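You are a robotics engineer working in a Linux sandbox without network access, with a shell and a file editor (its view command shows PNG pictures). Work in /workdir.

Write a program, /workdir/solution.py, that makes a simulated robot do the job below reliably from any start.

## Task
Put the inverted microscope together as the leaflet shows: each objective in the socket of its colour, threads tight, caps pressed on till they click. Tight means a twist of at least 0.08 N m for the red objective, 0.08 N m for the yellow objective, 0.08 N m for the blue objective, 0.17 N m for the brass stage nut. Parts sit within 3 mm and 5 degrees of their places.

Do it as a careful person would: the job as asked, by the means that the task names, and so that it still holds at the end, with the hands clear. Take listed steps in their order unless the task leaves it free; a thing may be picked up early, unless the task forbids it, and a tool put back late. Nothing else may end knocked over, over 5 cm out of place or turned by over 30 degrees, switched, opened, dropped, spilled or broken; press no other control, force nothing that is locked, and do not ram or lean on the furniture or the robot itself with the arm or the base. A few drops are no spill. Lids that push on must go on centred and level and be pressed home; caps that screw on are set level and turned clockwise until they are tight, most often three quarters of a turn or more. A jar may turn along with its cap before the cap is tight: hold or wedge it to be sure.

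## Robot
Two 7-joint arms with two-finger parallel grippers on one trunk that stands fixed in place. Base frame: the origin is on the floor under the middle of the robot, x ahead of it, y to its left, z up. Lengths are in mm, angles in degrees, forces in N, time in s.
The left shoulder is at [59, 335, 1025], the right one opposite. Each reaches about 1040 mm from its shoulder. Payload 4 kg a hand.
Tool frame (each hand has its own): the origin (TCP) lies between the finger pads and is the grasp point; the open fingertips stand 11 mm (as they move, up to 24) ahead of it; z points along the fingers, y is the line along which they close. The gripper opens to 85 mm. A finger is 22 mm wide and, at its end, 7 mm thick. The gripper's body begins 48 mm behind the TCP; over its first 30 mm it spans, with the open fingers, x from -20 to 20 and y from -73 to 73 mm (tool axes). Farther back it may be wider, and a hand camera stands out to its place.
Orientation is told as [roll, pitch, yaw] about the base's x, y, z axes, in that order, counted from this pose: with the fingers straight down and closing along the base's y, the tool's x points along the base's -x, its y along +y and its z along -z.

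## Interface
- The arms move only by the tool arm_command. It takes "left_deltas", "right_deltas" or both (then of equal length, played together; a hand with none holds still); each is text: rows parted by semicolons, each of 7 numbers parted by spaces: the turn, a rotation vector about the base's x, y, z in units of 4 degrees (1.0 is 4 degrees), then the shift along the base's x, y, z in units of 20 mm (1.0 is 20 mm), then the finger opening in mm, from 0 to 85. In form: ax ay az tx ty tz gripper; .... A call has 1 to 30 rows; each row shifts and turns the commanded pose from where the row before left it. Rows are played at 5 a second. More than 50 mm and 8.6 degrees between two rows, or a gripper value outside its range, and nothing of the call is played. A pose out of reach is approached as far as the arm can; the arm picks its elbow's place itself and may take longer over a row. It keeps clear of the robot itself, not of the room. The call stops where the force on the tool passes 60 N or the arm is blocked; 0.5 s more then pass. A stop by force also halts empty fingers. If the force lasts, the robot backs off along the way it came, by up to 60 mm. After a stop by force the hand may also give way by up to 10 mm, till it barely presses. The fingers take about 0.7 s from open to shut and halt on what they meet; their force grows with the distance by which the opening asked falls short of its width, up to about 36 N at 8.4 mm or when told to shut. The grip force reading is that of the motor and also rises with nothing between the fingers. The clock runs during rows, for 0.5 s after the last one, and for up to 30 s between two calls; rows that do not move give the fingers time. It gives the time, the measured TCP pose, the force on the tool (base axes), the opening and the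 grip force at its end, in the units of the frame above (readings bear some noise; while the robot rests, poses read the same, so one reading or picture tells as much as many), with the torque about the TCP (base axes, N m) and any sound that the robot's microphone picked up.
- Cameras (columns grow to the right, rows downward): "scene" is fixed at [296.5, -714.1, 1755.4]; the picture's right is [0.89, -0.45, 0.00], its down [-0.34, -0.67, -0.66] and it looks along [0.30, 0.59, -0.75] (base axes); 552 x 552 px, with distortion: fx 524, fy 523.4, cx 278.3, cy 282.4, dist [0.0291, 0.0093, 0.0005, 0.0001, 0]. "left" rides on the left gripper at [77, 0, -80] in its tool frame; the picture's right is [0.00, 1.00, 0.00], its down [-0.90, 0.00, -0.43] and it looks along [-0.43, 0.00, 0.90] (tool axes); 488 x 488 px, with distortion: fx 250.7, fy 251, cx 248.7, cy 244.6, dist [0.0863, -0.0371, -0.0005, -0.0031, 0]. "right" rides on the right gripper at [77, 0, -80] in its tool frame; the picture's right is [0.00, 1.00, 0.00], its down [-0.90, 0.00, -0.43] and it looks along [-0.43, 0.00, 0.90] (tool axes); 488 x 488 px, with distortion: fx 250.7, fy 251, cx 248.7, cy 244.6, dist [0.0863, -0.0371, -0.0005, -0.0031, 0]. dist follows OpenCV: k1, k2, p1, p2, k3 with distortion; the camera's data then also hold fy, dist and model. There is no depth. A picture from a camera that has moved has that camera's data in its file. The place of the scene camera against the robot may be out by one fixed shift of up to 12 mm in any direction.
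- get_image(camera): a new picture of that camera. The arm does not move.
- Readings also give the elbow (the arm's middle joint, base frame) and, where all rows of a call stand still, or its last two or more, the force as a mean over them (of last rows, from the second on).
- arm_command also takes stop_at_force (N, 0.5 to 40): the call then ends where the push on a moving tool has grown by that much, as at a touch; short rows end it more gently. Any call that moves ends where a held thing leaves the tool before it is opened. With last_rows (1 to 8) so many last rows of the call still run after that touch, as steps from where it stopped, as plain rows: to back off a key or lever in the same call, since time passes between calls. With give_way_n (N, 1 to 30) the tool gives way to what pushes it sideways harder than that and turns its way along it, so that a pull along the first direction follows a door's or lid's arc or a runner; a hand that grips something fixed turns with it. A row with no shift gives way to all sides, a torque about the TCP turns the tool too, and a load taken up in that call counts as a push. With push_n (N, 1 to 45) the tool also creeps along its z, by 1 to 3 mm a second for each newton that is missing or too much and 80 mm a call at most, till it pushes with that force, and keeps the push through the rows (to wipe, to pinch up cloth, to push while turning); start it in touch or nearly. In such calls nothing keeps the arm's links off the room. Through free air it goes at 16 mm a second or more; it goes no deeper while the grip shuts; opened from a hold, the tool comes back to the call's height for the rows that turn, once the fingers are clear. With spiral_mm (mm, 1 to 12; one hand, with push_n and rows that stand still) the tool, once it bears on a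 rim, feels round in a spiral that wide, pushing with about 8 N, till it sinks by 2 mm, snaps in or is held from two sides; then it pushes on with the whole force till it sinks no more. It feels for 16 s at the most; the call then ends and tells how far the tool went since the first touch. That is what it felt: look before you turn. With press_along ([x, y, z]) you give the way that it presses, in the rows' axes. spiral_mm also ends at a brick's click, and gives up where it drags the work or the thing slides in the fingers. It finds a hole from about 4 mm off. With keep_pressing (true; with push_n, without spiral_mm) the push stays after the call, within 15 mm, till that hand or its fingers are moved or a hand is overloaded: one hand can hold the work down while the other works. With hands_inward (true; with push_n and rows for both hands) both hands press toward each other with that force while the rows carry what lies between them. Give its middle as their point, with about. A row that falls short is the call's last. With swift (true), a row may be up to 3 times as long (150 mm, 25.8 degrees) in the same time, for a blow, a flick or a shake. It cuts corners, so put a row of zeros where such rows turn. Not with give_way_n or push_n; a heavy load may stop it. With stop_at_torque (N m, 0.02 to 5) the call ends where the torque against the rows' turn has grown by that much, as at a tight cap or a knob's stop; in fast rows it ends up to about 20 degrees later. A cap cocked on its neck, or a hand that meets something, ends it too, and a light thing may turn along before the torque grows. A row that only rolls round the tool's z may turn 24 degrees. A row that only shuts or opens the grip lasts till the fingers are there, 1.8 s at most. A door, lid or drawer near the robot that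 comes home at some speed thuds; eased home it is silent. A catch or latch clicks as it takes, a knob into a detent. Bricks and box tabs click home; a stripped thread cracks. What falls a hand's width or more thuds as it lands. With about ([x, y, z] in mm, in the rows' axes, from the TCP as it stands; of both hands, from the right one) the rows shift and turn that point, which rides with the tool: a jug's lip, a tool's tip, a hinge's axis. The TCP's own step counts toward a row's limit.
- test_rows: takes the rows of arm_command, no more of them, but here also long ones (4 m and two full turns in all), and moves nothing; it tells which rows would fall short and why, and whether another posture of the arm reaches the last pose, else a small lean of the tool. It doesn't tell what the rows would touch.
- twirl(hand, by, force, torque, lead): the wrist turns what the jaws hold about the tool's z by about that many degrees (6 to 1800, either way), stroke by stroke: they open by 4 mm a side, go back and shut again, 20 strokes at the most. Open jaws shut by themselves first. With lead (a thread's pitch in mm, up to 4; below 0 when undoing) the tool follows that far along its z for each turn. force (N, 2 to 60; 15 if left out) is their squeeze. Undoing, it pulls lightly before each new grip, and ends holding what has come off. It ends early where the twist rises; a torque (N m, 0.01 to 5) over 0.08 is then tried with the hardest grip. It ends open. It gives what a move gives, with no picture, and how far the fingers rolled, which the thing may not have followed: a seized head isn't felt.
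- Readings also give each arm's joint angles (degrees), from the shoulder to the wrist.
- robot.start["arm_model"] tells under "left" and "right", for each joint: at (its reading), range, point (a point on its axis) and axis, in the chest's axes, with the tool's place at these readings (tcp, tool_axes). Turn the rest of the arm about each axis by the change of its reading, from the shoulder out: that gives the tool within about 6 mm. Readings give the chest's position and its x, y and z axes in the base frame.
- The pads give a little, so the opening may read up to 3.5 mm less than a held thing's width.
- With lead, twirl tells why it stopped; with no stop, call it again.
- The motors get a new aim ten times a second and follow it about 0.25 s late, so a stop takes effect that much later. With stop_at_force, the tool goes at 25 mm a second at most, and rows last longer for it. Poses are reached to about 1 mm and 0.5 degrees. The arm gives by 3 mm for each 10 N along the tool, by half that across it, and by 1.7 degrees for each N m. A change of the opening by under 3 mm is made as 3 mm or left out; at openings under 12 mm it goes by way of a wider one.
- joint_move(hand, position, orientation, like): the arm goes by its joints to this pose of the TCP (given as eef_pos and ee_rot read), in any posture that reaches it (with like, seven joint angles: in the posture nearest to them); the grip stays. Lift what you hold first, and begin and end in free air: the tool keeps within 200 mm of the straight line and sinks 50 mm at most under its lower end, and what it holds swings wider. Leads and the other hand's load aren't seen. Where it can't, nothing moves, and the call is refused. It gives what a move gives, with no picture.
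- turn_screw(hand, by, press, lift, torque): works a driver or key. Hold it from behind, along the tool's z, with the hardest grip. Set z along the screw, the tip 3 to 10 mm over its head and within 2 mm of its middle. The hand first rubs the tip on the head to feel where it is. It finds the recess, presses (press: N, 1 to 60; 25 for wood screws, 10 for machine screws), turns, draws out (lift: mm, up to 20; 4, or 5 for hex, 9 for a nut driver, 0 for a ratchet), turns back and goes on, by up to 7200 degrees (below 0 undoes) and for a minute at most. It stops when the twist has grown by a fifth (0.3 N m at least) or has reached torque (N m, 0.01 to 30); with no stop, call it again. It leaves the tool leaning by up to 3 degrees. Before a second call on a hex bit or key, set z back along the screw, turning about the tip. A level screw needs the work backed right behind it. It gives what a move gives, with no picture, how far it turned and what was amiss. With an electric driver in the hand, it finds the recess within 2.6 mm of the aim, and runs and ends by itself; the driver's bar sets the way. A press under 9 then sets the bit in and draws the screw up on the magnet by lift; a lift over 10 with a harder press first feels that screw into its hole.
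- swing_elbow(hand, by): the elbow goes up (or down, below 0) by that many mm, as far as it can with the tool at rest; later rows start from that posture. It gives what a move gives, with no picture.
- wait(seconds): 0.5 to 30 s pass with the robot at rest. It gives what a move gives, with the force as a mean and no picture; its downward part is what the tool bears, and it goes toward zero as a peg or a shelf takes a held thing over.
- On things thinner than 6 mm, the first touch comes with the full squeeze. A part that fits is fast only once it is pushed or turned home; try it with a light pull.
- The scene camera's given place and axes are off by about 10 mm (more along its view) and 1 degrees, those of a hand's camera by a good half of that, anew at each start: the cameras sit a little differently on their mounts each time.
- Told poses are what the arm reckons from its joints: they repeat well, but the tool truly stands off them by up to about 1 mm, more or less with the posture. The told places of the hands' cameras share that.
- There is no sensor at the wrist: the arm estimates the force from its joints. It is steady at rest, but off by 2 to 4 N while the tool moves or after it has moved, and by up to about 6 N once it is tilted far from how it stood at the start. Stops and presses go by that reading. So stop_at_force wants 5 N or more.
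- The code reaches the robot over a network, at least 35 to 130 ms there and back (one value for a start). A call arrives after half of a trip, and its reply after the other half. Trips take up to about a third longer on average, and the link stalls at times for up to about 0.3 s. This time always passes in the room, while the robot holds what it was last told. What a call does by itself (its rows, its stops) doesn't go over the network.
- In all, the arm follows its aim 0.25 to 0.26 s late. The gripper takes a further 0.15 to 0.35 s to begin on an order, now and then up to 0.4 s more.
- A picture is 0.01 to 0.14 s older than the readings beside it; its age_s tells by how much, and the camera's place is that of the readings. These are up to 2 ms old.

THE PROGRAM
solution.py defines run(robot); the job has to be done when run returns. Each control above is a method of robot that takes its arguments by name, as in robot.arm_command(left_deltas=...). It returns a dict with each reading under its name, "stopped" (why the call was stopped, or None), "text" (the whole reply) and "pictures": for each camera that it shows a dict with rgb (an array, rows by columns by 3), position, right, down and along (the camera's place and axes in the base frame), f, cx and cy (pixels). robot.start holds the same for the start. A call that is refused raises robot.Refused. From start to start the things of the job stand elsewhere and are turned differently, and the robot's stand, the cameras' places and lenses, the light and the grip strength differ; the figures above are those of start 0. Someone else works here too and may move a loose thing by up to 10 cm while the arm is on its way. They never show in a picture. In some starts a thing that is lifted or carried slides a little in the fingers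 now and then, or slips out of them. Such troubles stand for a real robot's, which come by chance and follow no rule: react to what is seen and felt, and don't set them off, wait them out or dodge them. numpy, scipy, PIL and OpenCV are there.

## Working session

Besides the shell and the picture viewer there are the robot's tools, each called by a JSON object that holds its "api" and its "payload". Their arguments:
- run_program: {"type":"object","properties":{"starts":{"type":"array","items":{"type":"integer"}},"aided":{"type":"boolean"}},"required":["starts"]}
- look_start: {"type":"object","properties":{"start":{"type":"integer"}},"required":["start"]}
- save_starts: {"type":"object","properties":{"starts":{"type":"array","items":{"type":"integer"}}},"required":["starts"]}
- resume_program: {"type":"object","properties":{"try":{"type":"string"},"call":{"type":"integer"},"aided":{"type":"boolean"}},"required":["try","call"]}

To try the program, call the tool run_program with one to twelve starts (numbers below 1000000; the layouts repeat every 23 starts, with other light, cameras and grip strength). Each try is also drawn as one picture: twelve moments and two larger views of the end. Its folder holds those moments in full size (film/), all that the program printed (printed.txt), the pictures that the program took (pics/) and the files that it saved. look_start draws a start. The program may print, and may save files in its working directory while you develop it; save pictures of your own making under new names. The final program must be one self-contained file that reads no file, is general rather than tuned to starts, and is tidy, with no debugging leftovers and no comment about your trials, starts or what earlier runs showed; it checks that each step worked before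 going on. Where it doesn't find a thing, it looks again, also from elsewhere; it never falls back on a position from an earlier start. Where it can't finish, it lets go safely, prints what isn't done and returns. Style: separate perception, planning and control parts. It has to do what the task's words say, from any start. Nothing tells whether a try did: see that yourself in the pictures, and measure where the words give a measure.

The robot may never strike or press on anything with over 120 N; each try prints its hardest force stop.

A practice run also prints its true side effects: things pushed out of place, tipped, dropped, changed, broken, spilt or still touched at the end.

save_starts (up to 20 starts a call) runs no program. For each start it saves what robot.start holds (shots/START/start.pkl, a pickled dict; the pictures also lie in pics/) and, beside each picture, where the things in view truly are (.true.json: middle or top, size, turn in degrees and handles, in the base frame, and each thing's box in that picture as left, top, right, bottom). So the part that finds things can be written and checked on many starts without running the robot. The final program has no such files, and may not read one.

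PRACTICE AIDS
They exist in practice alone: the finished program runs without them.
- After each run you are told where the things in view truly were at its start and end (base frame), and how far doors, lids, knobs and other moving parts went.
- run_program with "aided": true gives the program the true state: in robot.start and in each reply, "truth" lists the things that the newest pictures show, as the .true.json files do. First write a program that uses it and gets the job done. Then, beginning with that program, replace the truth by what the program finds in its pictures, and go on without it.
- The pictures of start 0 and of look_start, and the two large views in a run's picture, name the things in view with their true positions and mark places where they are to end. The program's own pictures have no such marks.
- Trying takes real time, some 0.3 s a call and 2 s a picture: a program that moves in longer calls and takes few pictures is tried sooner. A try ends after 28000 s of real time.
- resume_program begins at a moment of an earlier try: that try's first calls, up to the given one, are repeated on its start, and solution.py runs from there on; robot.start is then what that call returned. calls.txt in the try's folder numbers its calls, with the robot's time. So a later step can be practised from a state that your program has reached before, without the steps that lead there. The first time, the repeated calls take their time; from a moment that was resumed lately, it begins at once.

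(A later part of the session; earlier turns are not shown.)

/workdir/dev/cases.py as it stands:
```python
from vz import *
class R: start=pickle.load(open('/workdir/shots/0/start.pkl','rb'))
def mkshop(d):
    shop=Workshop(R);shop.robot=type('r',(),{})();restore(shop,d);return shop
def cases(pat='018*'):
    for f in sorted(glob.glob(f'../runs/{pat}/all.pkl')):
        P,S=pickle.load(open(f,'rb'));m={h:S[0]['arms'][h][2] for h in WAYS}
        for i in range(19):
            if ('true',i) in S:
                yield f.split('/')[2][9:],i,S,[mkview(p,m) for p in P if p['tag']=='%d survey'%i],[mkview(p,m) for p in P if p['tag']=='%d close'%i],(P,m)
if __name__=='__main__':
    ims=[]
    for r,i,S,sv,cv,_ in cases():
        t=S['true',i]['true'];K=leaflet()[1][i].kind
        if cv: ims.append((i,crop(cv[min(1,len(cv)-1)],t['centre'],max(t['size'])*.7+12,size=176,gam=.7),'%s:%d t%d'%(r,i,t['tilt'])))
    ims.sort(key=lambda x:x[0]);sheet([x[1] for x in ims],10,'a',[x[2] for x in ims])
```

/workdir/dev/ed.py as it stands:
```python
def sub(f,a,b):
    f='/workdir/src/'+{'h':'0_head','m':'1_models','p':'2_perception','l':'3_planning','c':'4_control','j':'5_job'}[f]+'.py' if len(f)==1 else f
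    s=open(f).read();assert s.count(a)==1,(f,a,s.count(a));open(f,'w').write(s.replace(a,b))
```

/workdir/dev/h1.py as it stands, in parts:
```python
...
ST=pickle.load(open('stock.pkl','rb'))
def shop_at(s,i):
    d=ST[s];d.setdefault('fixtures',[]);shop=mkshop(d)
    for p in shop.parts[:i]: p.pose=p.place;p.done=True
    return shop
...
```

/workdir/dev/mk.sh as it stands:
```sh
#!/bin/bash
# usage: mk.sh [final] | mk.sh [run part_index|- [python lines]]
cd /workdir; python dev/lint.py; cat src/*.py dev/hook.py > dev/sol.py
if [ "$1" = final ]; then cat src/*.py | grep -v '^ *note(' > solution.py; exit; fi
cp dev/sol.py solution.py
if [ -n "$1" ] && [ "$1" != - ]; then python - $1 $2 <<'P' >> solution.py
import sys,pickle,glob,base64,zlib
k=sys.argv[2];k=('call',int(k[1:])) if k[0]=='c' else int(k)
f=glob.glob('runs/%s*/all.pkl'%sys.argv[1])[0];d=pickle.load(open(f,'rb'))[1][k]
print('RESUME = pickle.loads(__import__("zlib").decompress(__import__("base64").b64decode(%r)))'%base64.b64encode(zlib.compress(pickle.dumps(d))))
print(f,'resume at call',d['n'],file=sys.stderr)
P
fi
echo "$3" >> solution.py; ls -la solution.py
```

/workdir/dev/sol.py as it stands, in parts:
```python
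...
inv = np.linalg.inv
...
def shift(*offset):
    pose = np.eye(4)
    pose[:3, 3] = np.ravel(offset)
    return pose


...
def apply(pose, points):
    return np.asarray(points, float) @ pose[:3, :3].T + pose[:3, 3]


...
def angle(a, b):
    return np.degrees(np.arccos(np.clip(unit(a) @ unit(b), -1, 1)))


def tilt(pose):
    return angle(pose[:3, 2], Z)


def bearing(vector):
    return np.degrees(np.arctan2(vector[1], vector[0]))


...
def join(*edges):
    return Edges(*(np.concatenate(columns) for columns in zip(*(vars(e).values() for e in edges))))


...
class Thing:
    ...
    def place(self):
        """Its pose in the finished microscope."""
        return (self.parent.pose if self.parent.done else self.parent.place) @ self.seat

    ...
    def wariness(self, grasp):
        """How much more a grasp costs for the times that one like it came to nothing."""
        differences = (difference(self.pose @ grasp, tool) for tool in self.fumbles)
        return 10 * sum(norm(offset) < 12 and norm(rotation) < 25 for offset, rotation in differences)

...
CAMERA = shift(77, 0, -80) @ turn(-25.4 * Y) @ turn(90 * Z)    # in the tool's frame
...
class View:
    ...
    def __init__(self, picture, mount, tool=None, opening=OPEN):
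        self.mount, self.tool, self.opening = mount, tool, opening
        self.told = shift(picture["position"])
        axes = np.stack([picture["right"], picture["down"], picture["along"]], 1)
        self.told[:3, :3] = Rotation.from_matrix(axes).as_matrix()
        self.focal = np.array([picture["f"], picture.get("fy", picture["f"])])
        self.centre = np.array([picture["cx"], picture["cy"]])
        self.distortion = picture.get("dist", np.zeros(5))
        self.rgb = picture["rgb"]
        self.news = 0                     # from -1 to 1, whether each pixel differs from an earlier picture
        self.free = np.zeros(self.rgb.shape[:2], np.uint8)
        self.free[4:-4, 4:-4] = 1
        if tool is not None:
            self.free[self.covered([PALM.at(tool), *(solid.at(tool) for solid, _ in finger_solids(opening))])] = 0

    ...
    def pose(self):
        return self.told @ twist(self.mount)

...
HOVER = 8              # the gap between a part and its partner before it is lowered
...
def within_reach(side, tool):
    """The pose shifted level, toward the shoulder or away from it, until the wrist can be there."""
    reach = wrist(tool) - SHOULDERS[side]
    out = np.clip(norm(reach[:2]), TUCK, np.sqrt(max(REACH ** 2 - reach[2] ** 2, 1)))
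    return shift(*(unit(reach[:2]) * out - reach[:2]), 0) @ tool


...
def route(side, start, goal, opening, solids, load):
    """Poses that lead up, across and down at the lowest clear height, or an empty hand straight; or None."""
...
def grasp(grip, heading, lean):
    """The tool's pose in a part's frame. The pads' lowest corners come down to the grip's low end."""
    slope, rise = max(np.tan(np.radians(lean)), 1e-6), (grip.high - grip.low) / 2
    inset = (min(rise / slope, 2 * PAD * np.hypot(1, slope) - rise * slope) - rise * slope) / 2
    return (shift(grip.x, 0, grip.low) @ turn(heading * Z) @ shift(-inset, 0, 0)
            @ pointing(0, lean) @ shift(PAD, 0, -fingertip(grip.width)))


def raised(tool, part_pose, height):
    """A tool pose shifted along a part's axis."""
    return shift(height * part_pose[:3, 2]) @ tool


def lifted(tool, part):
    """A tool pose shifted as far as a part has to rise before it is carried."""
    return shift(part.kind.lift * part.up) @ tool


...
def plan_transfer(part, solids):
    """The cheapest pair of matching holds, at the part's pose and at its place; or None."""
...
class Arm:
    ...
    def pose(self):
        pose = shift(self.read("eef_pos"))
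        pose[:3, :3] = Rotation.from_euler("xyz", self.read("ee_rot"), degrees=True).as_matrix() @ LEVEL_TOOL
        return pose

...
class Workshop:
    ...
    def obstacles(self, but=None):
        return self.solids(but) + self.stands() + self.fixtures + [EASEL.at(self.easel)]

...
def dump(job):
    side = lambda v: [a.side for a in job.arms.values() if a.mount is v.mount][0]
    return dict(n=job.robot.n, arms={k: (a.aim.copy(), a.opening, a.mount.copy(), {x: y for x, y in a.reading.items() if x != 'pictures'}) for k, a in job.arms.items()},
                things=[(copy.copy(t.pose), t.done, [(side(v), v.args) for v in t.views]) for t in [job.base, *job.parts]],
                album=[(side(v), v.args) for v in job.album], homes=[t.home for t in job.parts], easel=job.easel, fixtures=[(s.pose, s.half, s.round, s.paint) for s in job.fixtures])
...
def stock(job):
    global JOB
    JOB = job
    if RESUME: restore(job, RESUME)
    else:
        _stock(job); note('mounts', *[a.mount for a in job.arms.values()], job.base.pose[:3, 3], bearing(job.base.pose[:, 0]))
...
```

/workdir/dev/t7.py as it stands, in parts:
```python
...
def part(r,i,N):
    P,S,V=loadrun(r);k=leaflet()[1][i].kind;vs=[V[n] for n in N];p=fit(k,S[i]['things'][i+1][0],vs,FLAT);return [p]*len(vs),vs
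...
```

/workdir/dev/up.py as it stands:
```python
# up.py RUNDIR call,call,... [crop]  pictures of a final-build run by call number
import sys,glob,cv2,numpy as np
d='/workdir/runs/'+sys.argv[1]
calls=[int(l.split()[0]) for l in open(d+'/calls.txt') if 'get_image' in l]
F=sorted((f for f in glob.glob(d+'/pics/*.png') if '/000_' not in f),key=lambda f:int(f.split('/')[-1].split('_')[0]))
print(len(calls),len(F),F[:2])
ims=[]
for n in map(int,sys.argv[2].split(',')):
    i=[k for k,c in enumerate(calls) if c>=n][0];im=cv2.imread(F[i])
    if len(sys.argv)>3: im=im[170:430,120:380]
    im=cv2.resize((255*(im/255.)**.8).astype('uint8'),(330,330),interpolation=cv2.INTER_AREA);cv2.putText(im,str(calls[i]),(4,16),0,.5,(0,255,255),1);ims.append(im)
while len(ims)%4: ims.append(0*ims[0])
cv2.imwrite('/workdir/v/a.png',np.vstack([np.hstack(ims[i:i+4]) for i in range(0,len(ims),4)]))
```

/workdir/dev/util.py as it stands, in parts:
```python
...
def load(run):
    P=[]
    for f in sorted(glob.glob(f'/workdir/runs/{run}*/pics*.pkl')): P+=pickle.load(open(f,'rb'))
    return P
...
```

View /workdir/v/a.png

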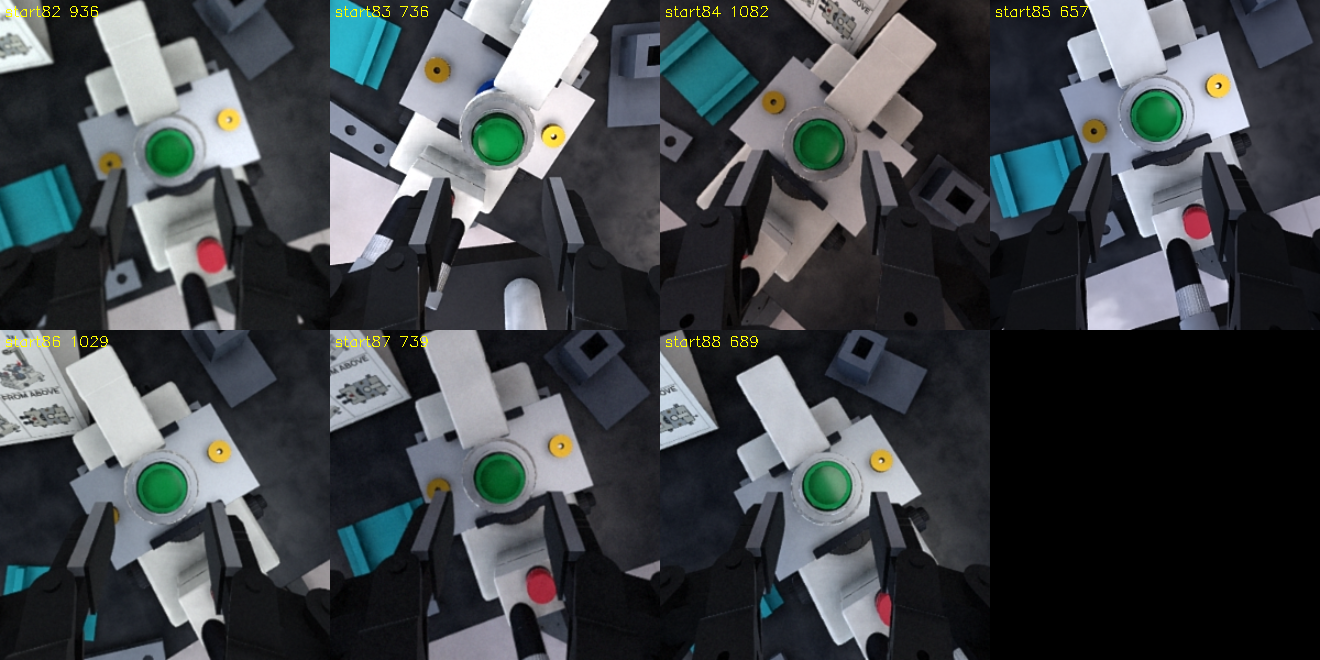

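```bash
cd /workdir && python - <<'E'
for s in (82,83,86,87):
    L=[l.split() for l in open(f'runs/036_start{s}/calls.txt') if l[0].isdigit()]
    im=[(int(l[0]),float(l[1])) for l in L if 'get_image' in l]
    print(s,' '.join(f'{n}' for n,t in im if 150<n<480))
L=[l.split() for l in open(f'runs/036_start82/calls.txt') if l[0].isdigit()]
print(' '.join(f"{l[0]}:{float(l[1]):.0f}{'*' if 'get_image' in l else ''}" for l in L if int(l[0])>650))
E
```

```text
82 171 173 177 181 212 214 218 222 232 234 242 244 246 248 251 253 255 257 259 261 263 265 267 269 273 277 326 328 332 336 391 393 395 397 401 405 415 417 419 421 425 429 436 438 442 446 452 455 457 459 463 467 473 475 479
83 163 165 169 173 204 206 210 213 220 222 229 231 233 235 238 240 242 244 247 249 251 253 255 257 261 265 333 335 339 343 391 393 395 397 401 405 411 413 415 417 421 424 431 433 437 440 447 449 451 453 457 461 467 469 473 477
86 196 198 202 206 241 243 247 254 256 258 260 263 265 267 269 271 273 275 277 279 282 286 295 297 299 301 304 306 308 310 313 315 317 319 321 323 325 327 330 332 334 336 338 340 342 344 346 348 350 352 354 357 359 361 363 365 377 379 381 383 386 388 390 392 395 397 399 401 403 405 407 409 412 414 416 418 420 422 424 426 428 430 432 434 436 439 443 448 454 457 461 465
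87 175 177 181 185 217 219 223 227 236 238 242 246 323 325 333 335 337 339 342 344 346 348 350 352 354 356 358 360 364 368 427 429 431 433 437 441 452 454 456 458 462 466 476 478
651:1523 652:1526 653:1531 654:1533 655:1536 656:1536* 657:1538 658:1538* 659:1541 660:1541* 661:1546 662:1546* 663:1548 664:1550 665:1551 666:1551* 667:1553 668:1560 669:1562 670:1562* 671:1564 672:1565 673:1566 674:1567 675:1568 676:1570 677:1574 678:1575 679:1577 680:1577* 681:1579 682:1579* 683:1582 684:1582* 685:1587 686:1587* 687:1589 688:1591 689:1592 690:1592* 691:1594 692:1601 693:1602 694:1603 695:1605 696:1609 697:1613 698:1613* 699:1616 700:1616* 701:1619 702:1619* 703:1622 704:1622* 705:1625 706:1627 707:1628* 708:1630 709:1630* 710:1633 711:1633* 712:1636 713:1636* 714:1642 715:1642* 716:1646 717:1646* 718:1650 719:1650* 720:1656 721:1662 722:1662* 723:1665 724:1665* 725:1674 726:1680 727:1680* 728:1682 729:1684 730:1685 731:1685* 732:1687 733:1689 734:1691 735:1694 736:1696 737:1697 738:1703 739:1708 740:1708* 741:1711 742:1711* 743:1714 744:1714* 745:1717 746:1717* 747:1721 748:1723 749:1723* 750:1726 751:1726* 752:1729 753:1729* 754:1732 755:1732* 756:1739 757:1739* 758:1742 759:1742* 760:1746 761:1747* 762:1752 763:1759 764:1759* 765:1761 766:1762* 767:1771 768:1777 769:1777* 770:1778 771:1780 772:1782 773:1782* 774:1784 775:1786 776:1788 777:1791 778:1792 779:1794 780:1800 781:1804 782:1804* 783:1807 784:1808* 785:1810 786:1810* 787:1813 788:1813* 789:1817 790:1818 791:1819* 792:1822 793:1822* 794:1824 795:1824* 796:1827 797:1827* 798:1833 799:1833* 800:1837 801:1837* 802:1841 803:1841* 804:1847 805:1853 806:1853* 807:1856 808:1856* 809:1864 810:1870 811:1870* 812:1872 813:1874 814:1875 815:1875* 816:1877 817:1879 818:1881 819:1884 820:1886 821:1887 822:1893 823:1898 824:1898*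 825:1901 826:1901* 827:1904 828:1904* 829:1906 830:1906* 831:1910 832:1913 833:1913* 834:1916 835:1916* 836:1918 837:1918* 838:1921 839:1921* 840:1927 841:1928* 842:1931 843:1931* 844:1935 845:1935* 846:1941 847:1947 848:1948* 849:1950 850:1950* 851:1959 852:1964 853:1964* 854:1966 855:1968 856:1969 857:1969* 858:1971 859:1978 860:1982 861:1982* 862:1984 863:1984 864:1986 865:1987 866:1988 867:1989 868:1992 869:1993 870:1994 871:1994* 872:1999 873:1999* 874:2000 875:2002 876:2004 877:2004* 878:2006 879:2012 880:2016 881:2017* 882:2018 883:2019 884:2022 885:2023 886:2024 887:2025 888:2026 889:2027 890:2028 891:2029 892:2031 893:2034
```

```bash
cd /workdir && python dev/up.py 036_start83 220,222,229,231 >/dev/null && cp v/a.png v/b1.png && python dev/up.py 036_start87 323,325,333,335 >/dev/null && cp v/a.png v/b2.png && python dev/up.py 036_start82 686,690,727,731,769,773,853,857 >/dev/null && python -c "
import cv2,numpy as np
cv2.imwrite('v/b.png',np.vstack([cv2.imread('v/'+f+'.png') for f in ('b1','b2','a')]))"
```

```text
(no output)
```

View /workdir/v/b.png

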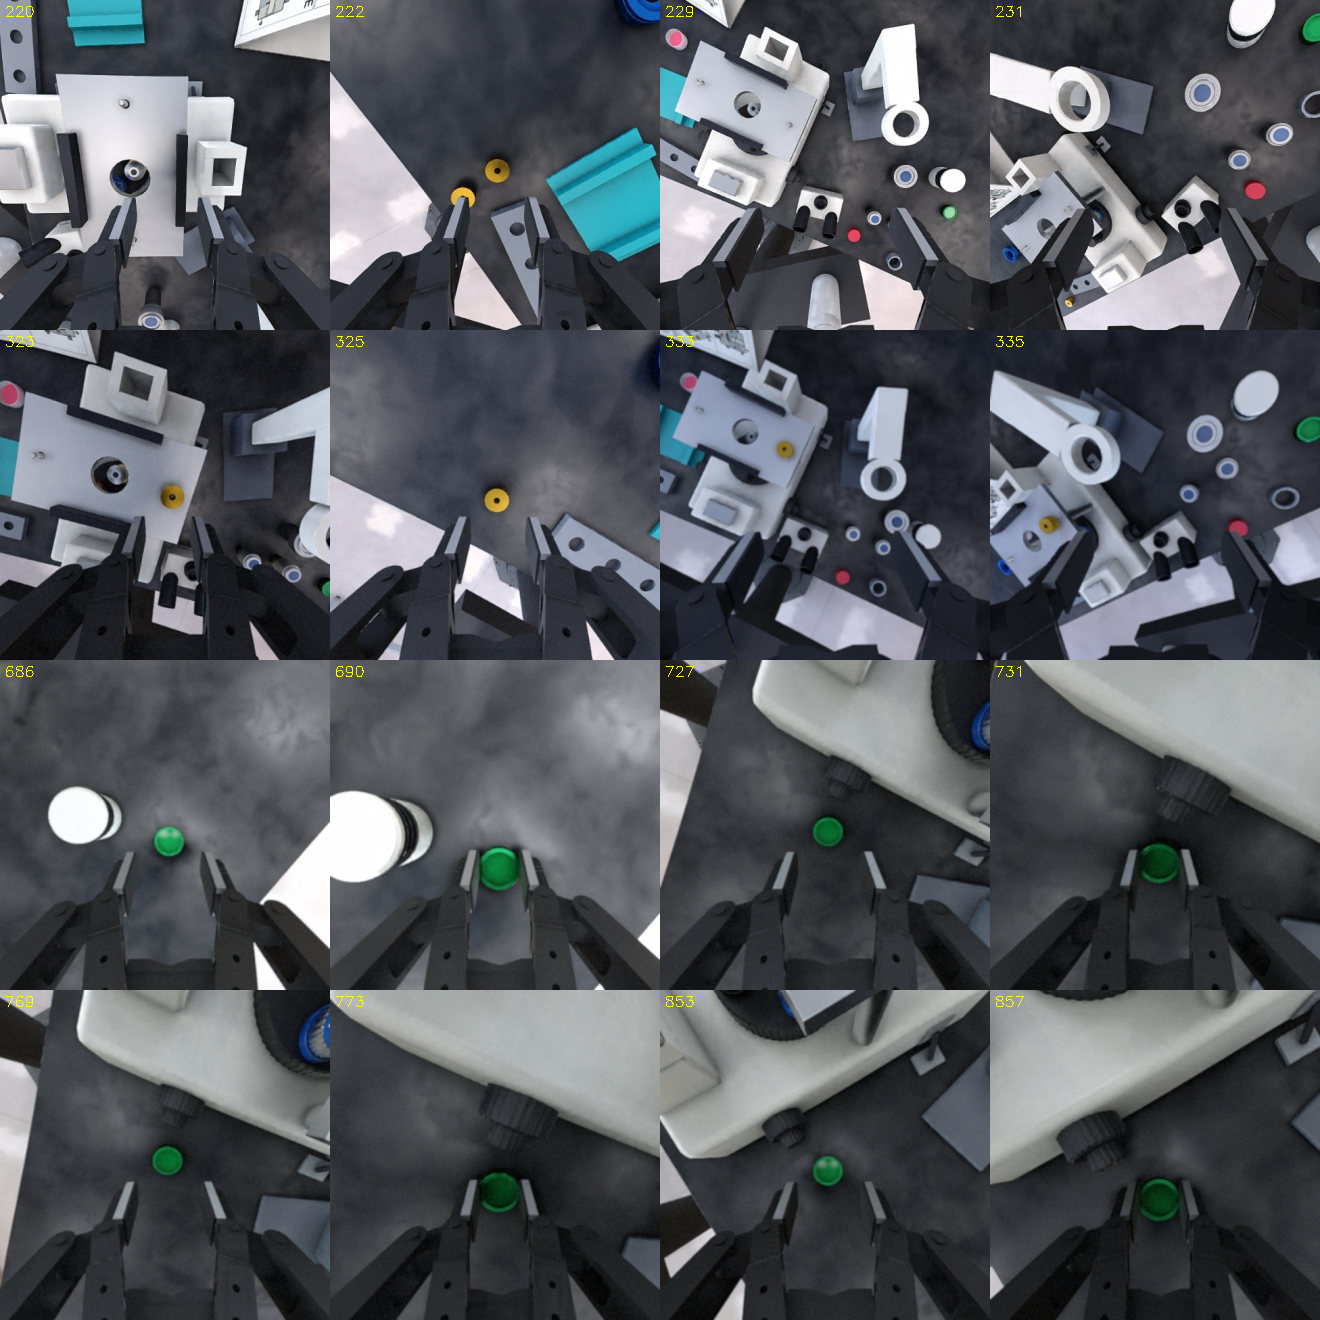

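```bash
cd /workdir && python dev/up.py 036_start83 222,261,265,339 >/dev/null && cp v/a.png v/b1.png && python dev/up.py 036_start87 325,364,368,427 >/dev/null && cp v/a.png v/b2.png && python dev/up.py 036_start82 234,273,277,332 >/dev/null && python -c "
import cv2,numpy as np
cv2.imwrite('v/b.png',np.vstack([cv2.imread('v/'+f+'.png') for f in ('b1','b2','a')]))"
```

```text
(no output)
```

View /workdir/v/b.png

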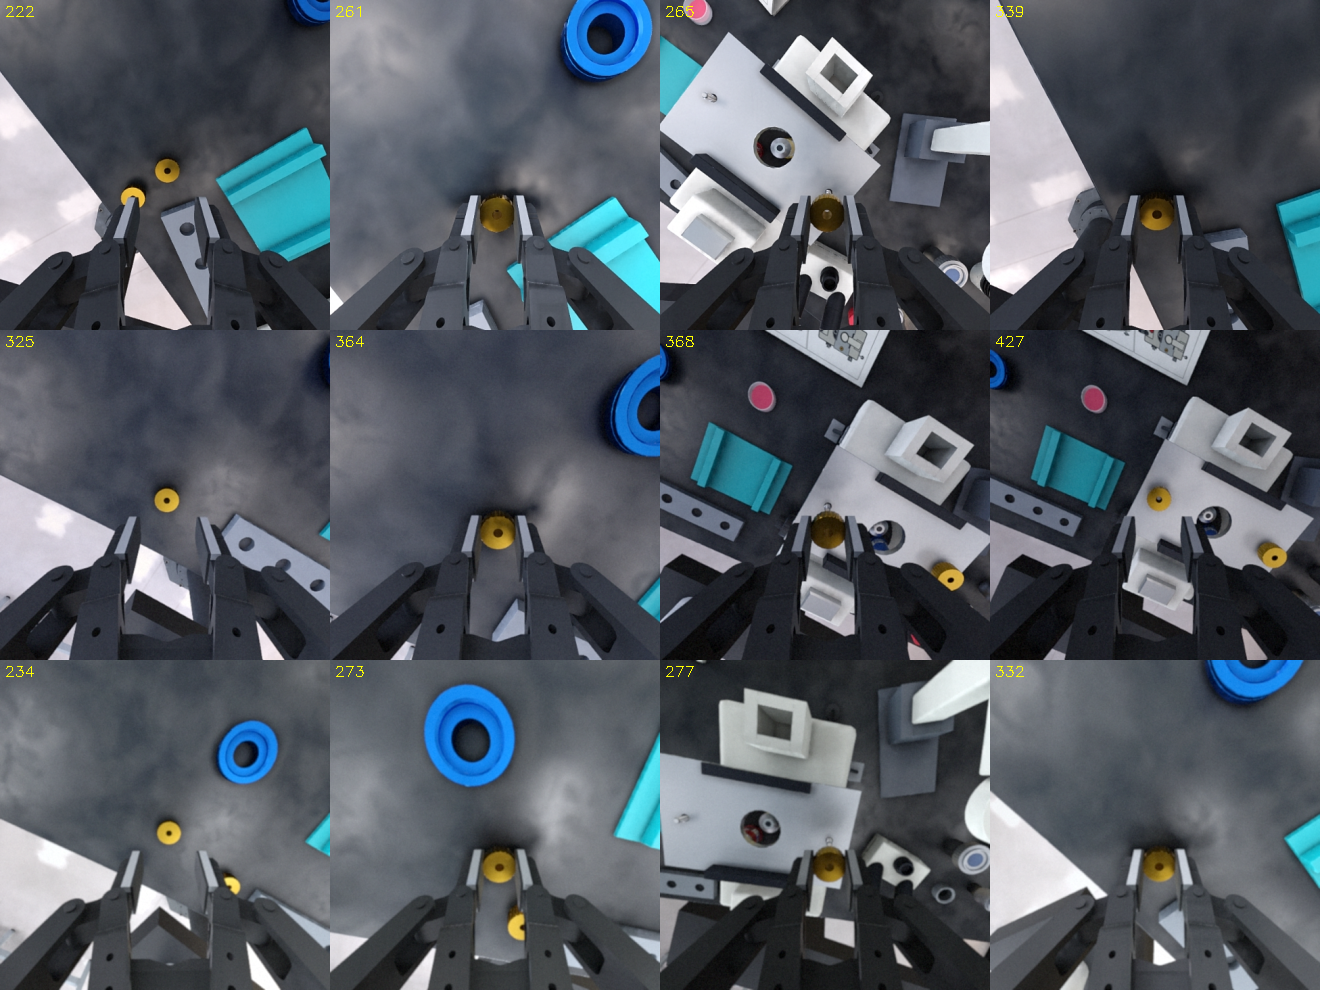

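```bash
cd /workdir && cp -r src src_bak7 && cp solution.py solution_036.py; cat dev/h1.py; ls runs/036_start82/pics | grep -E '^(7[67][0-9])_' ; python -c "
import pickle;d=pickle.load(open('dev/stock.pkl','rb'));print(d.keys())"
```

```text
from cases import *
ST=pickle.load(open('stock.pkl','rb'))
def shop_at(s,i):
    d=ST[s];d.setdefault('fixtures',[]);shop=mkshop(d)
    for p in shop.parts[:i]: p.pose=p.place;p.done=True
    return shop
if __name__=='__main__':
  for s in sorted(ST):
    shop=shop_at(s,9);p=shop.parts[9];so=shop.obstacles(p);g=HEAD.grips[0];o=[]
    for side in SHOULDERS:
        for h in (90,-90):
            G=grasp(g,h,5);a,b=p.pose@G,p.place@G
            o.append('%s%3d r%d%d c%3d%3d /r%d c%3d'%(side[0],h,reachable(side,a),reachable(side,shift(0,0,50)@a),clearance(side,a,g.wide,so),clearance(side,shift(0,0,25)@a,g.wide,so),reachable(side,shift(0,0,16)@b),clearance(side,b,g.loose,so)))
    t=plan_transfer(p,so);print('%2d'%s,t[0].grip.width,' | '.join(o))
761_right.json
761_right.png
763_right.json
763_right.png
766_right.json
766_right.png
769_left.json
769_left.png
771_left.json
771_left.png
773_left.json
773_left.png
775_left.json
775_left.png
777_left.json
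777_left.png
779_left.json
779_left.png
dict_keys([1, 2, 0, 13, 14, 18, 19, 3, 4, 5, 6, 7, 9, 10, 12, 8, 15, 16])
```

```bash
cd /workdir/dev && cat > rt.py <<'E'
from h1 import *
import json,glob,time
d='/workdir/runs/036_start82'
calls=[int(l.split()[0]) for l in open(d+'/calls.txt') if 'get_image' in l]
F=sorted((f for f in glob.glob(d+'/pics/*.json') if '/000_' not in f),key=lambda f:int(f.split('/')[-1].split('_')[0]))
for n in (731,773,815,857):
    j=json.load(open(F[calls.index(n)]));T=shift(j['position']);T[:3,:3]=np.stack([j['right'],j['down'],j['along']],1);T=T@inv(CAMERA)
    print(n,T[:3,3].round(),round(bearing(T[:3,0])),round(180-tilt(T)))
shop=shop_at(13,17);p=shop.parts[17];print(p.kind.name,shop.base.pose[:3,3],p.pose[:3,3])
p.pose=shift(*apply(T,(0,0,14))[:2],900);so=shop.obstacles(p)
for k in range(5):
    t0=time.process_time();pick,place=plan_transfer(p,so);t1=time.process_time()
    a=lifted(p.pose@pick.grasp,p);b=within_reach(pick.side,raised(p.place@place.grasp,p.place,p.kind.entry+HOVER+20))
    r=route(pick.side,a,b,pick.grip.width,so,apply(inv(pick.grasp),p.kind.hull))
    print(pick.side,round(bearing(a[:3,0])),round(180-tilt(a)),r and len(r),round(t1-t0,1),round(time.process_time()-t1,1))
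    p.fumbles.append(p.pose@pick.grasp)
E
python rt.py
```

```text
731 [599.  64. 932.] 130 10
773 [600.  64. 932.] 125 10
815 [600.  63. 931.] 124 10
857 [596.  64. 932.] 73 25
green filter [610.67 227.14 900.  ] [ 643.1 -210.1  900. ]
left 130 10 None 0.8 0.8
left 130 10 None 1.0 0.8
left 130 10 None 1.3 0.8
left 80 25 25 1.3 0.0
left 130 10 None 1.7 0.9
```

```bash
cd /workdir/dev && cat > same.py <<'E'
from h1 import *
import sys,time
out={};worst=0
for s in sorted(ST):
    for i in range(19):
        shop=shop_at(s,i);p=shop.parts[i];t0=time.process_time();t=plan_transfer(p,shop.obstacles(p));worst=max(worst,time.process_time()-t0)
        out[s,i]=t and (t[0].side,t[0].grasp.round(3).tolist(),t[1].grasp.round(3).tolist())
pickle.dump(out,open(sys.argv[1],'wb'));print('worst',worst)
E
(OMP_NUM_THREADS=1 python same.py /tmp/old.pkl > /tmp/old.txt 2>&1 &) ; sleep 8
PYTHONPATH=. python - <<'E'
from ed import sub
sub('l','''HOVER = 8              # the gap between a part and its partner before it is lowered
''','''HOVER = 8              # the gap between a part and its partner before it is lowered
APPROACH = 28          # and the one to which it is carried
''')
sub('l','''def plan_transfer(part, solids):
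''','''def can_carry(part, pick, place, solids):
    """Whether a route leads from one hold on a part to the matching one at its place."""
    start = lifted(part.pose @ pick.grasp, part)
    goal = within_reach(pick.side, raised(part.place @ place.grasp, part.place, part.kind.entry + APPROACH))
    return route(pick.side, start, goal, pick.grip.width, solids, apply(inv(pick.grasp), part.kind.hull)) is not None


def plan_transfer(part, solids):
''')
sub('l','''        wariness = {key: part.wariness(pick.grasp) for key, pick in picks.items()}
        for (a, pick), (b, place) in itertools.product(picks.items(), places.items()):
            swing = angle((part.pose @ pick.grasp)[:3, 1], (part.place @ place.grasp)[:3, 1])
            cost = effort + pick.cost + place.cost + swing / 30 + wariness[a]
            if (a == b if engaged else a[0] == b[0]) and cost < least:
                least, best = cost, (pick, place)
''','''        wariness, rated = {key: part.wariness(pick.grasp) for key, pick in picks.items()}, [(np.inf, None)]
        for (a, pick), (b, place) in itertools.product(picks.items(), places.items()):
            if a == b if engaged else a[0] == b[0]:
                swing = angle((part.pose @ pick.grasp)[:3, 1], (part.place @ place.grasp)[:3, 1])
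                rated.append((effort + pick.cost + place.cost + swing / 30 + wariness[a], (pick, place)))
        cost, pair = min(rated, key=lambda r: r[0])
        if cost < least and not engaged and not can_carry(part, *pair, solids):
            cost += 100
        if cost < least:
            least, best = cost, pair
''')
sub('j','kind.entry + HOVER + 20','kind.entry + APPROACH')
E
./mk.sh final; python lint.py all; OMP_NUM_THREADS=1 timeout 550 python same.py /tmp/new.pkl; cat /tmp/old.txt
```

```text
once ['__getitem__', '__len__', 'run']
long []
worst 1.6153763799999998
worst 1.4741646899999998
```

```bash
cd /workdir/dev && head -5 cases.py; python -c "
import pickle
a,b=(pickle.load(open(f'/tmp/{n}.pkl','rb')) for n in ('old','new'))
print(len(a),[k for k in a if a[k]!=b[k]],[k for k in b if b[k] is None])"; python rt.py; cd ..; diff solution.py solution_036.py; awk 'length>120' solution.py
```

```text
from vz import *
class R: start=pickle.load(open('/workdir/shots/0/start.pkl','rb'))
def mkshop(d):
    shop=Workshop(R);shop.robot=type('r',(),{})();restore(shop,d);return shop
def cases(pat='018*'):
342 [] []
731 [599.  64. 932.] 130 10
773 [600.  64. 932.] 125 10
815 [600.  63. 931.] 124 10
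857 [596.  64. 932.] 73 25
green filter [610.67 227.14 900.  ] [ 643.1 -210.1  900. ]
left 80 25 25 3.0 0.0
left 80 25 25 3.2 0.0
right 100 45 19 3.4 0.0
left 80 25 25 3.2 0.0
left 60 45 22 3.4 0.0
1078d1077
< APPROACH = 28          # and the one to which it is carried
1279,1285d1277
< def can_carry(part, pick, place, solids):
<     """Whether a route leads from one hold on a part to the matching one at its place."""
<     start = lifted(part.pose @ pick.grasp, part)
<     goal = within_reach(pick.side, raised(part.place @ place.grasp, part.place, part.kind.entry + APPROACH))
<     return route(pick.side, start, goal, pick.grip.width, solids, apply(inv(pick.grasp), part.kind.hull)) is not None
< 
< 
1300c1292
<         wariness, rated = {key: part.wariness(pick.grasp) for key, pick in picks.items()}, [(np.inf, None)]
---
>         wariness = {key: part.wariness(pick.grasp) for key, pick in picks.items()}
1302,1309c1294,1297
<             if a == b if engaged else a[0] == b[0]:
<                 swing = angle((part.pose @ pick.grasp)[:3, 1], (part.place @ place.grasp)[:3, 1])
<                 rated.append((effort + pick.cost + place.cost + swing / 30 + wariness[a], (pick, place)))
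<         cost, pair = min(rated, key=lambda r: r[0])
<         if cost < least and not engaged and not can_carry(part, *pair, solids):
<             cost += 100
<         if cost < least:
<             least, best = cost, pair
---
>             swing = angle((part.pose @ pick.grasp)[:3, 1], (part.place @ place.grasp)[:3, 1])
>             cost = effort + pick.cost + place.cost + swing / 30 + wariness[a]
>             if (a == b if engaged else a[0] == b[0]) and cost < least:
>                 least, best = cost, (pick, place)
1991c1979
<             self.carry(raised(goal @ inv(self.held), goal, kind.entry + APPROACH))
---
>             self.carry(raised(goal @ inv(self.held), goal, kind.entry + HOVER + 20))
```

```bash
cd /workdir; md5sum solution.py; df -h /workdir | tail -1
```

```text
1d7afa44f40a72cb4773958bb7c19362  solution.py
/dev/vda        252G   11G   71G  14% /
```

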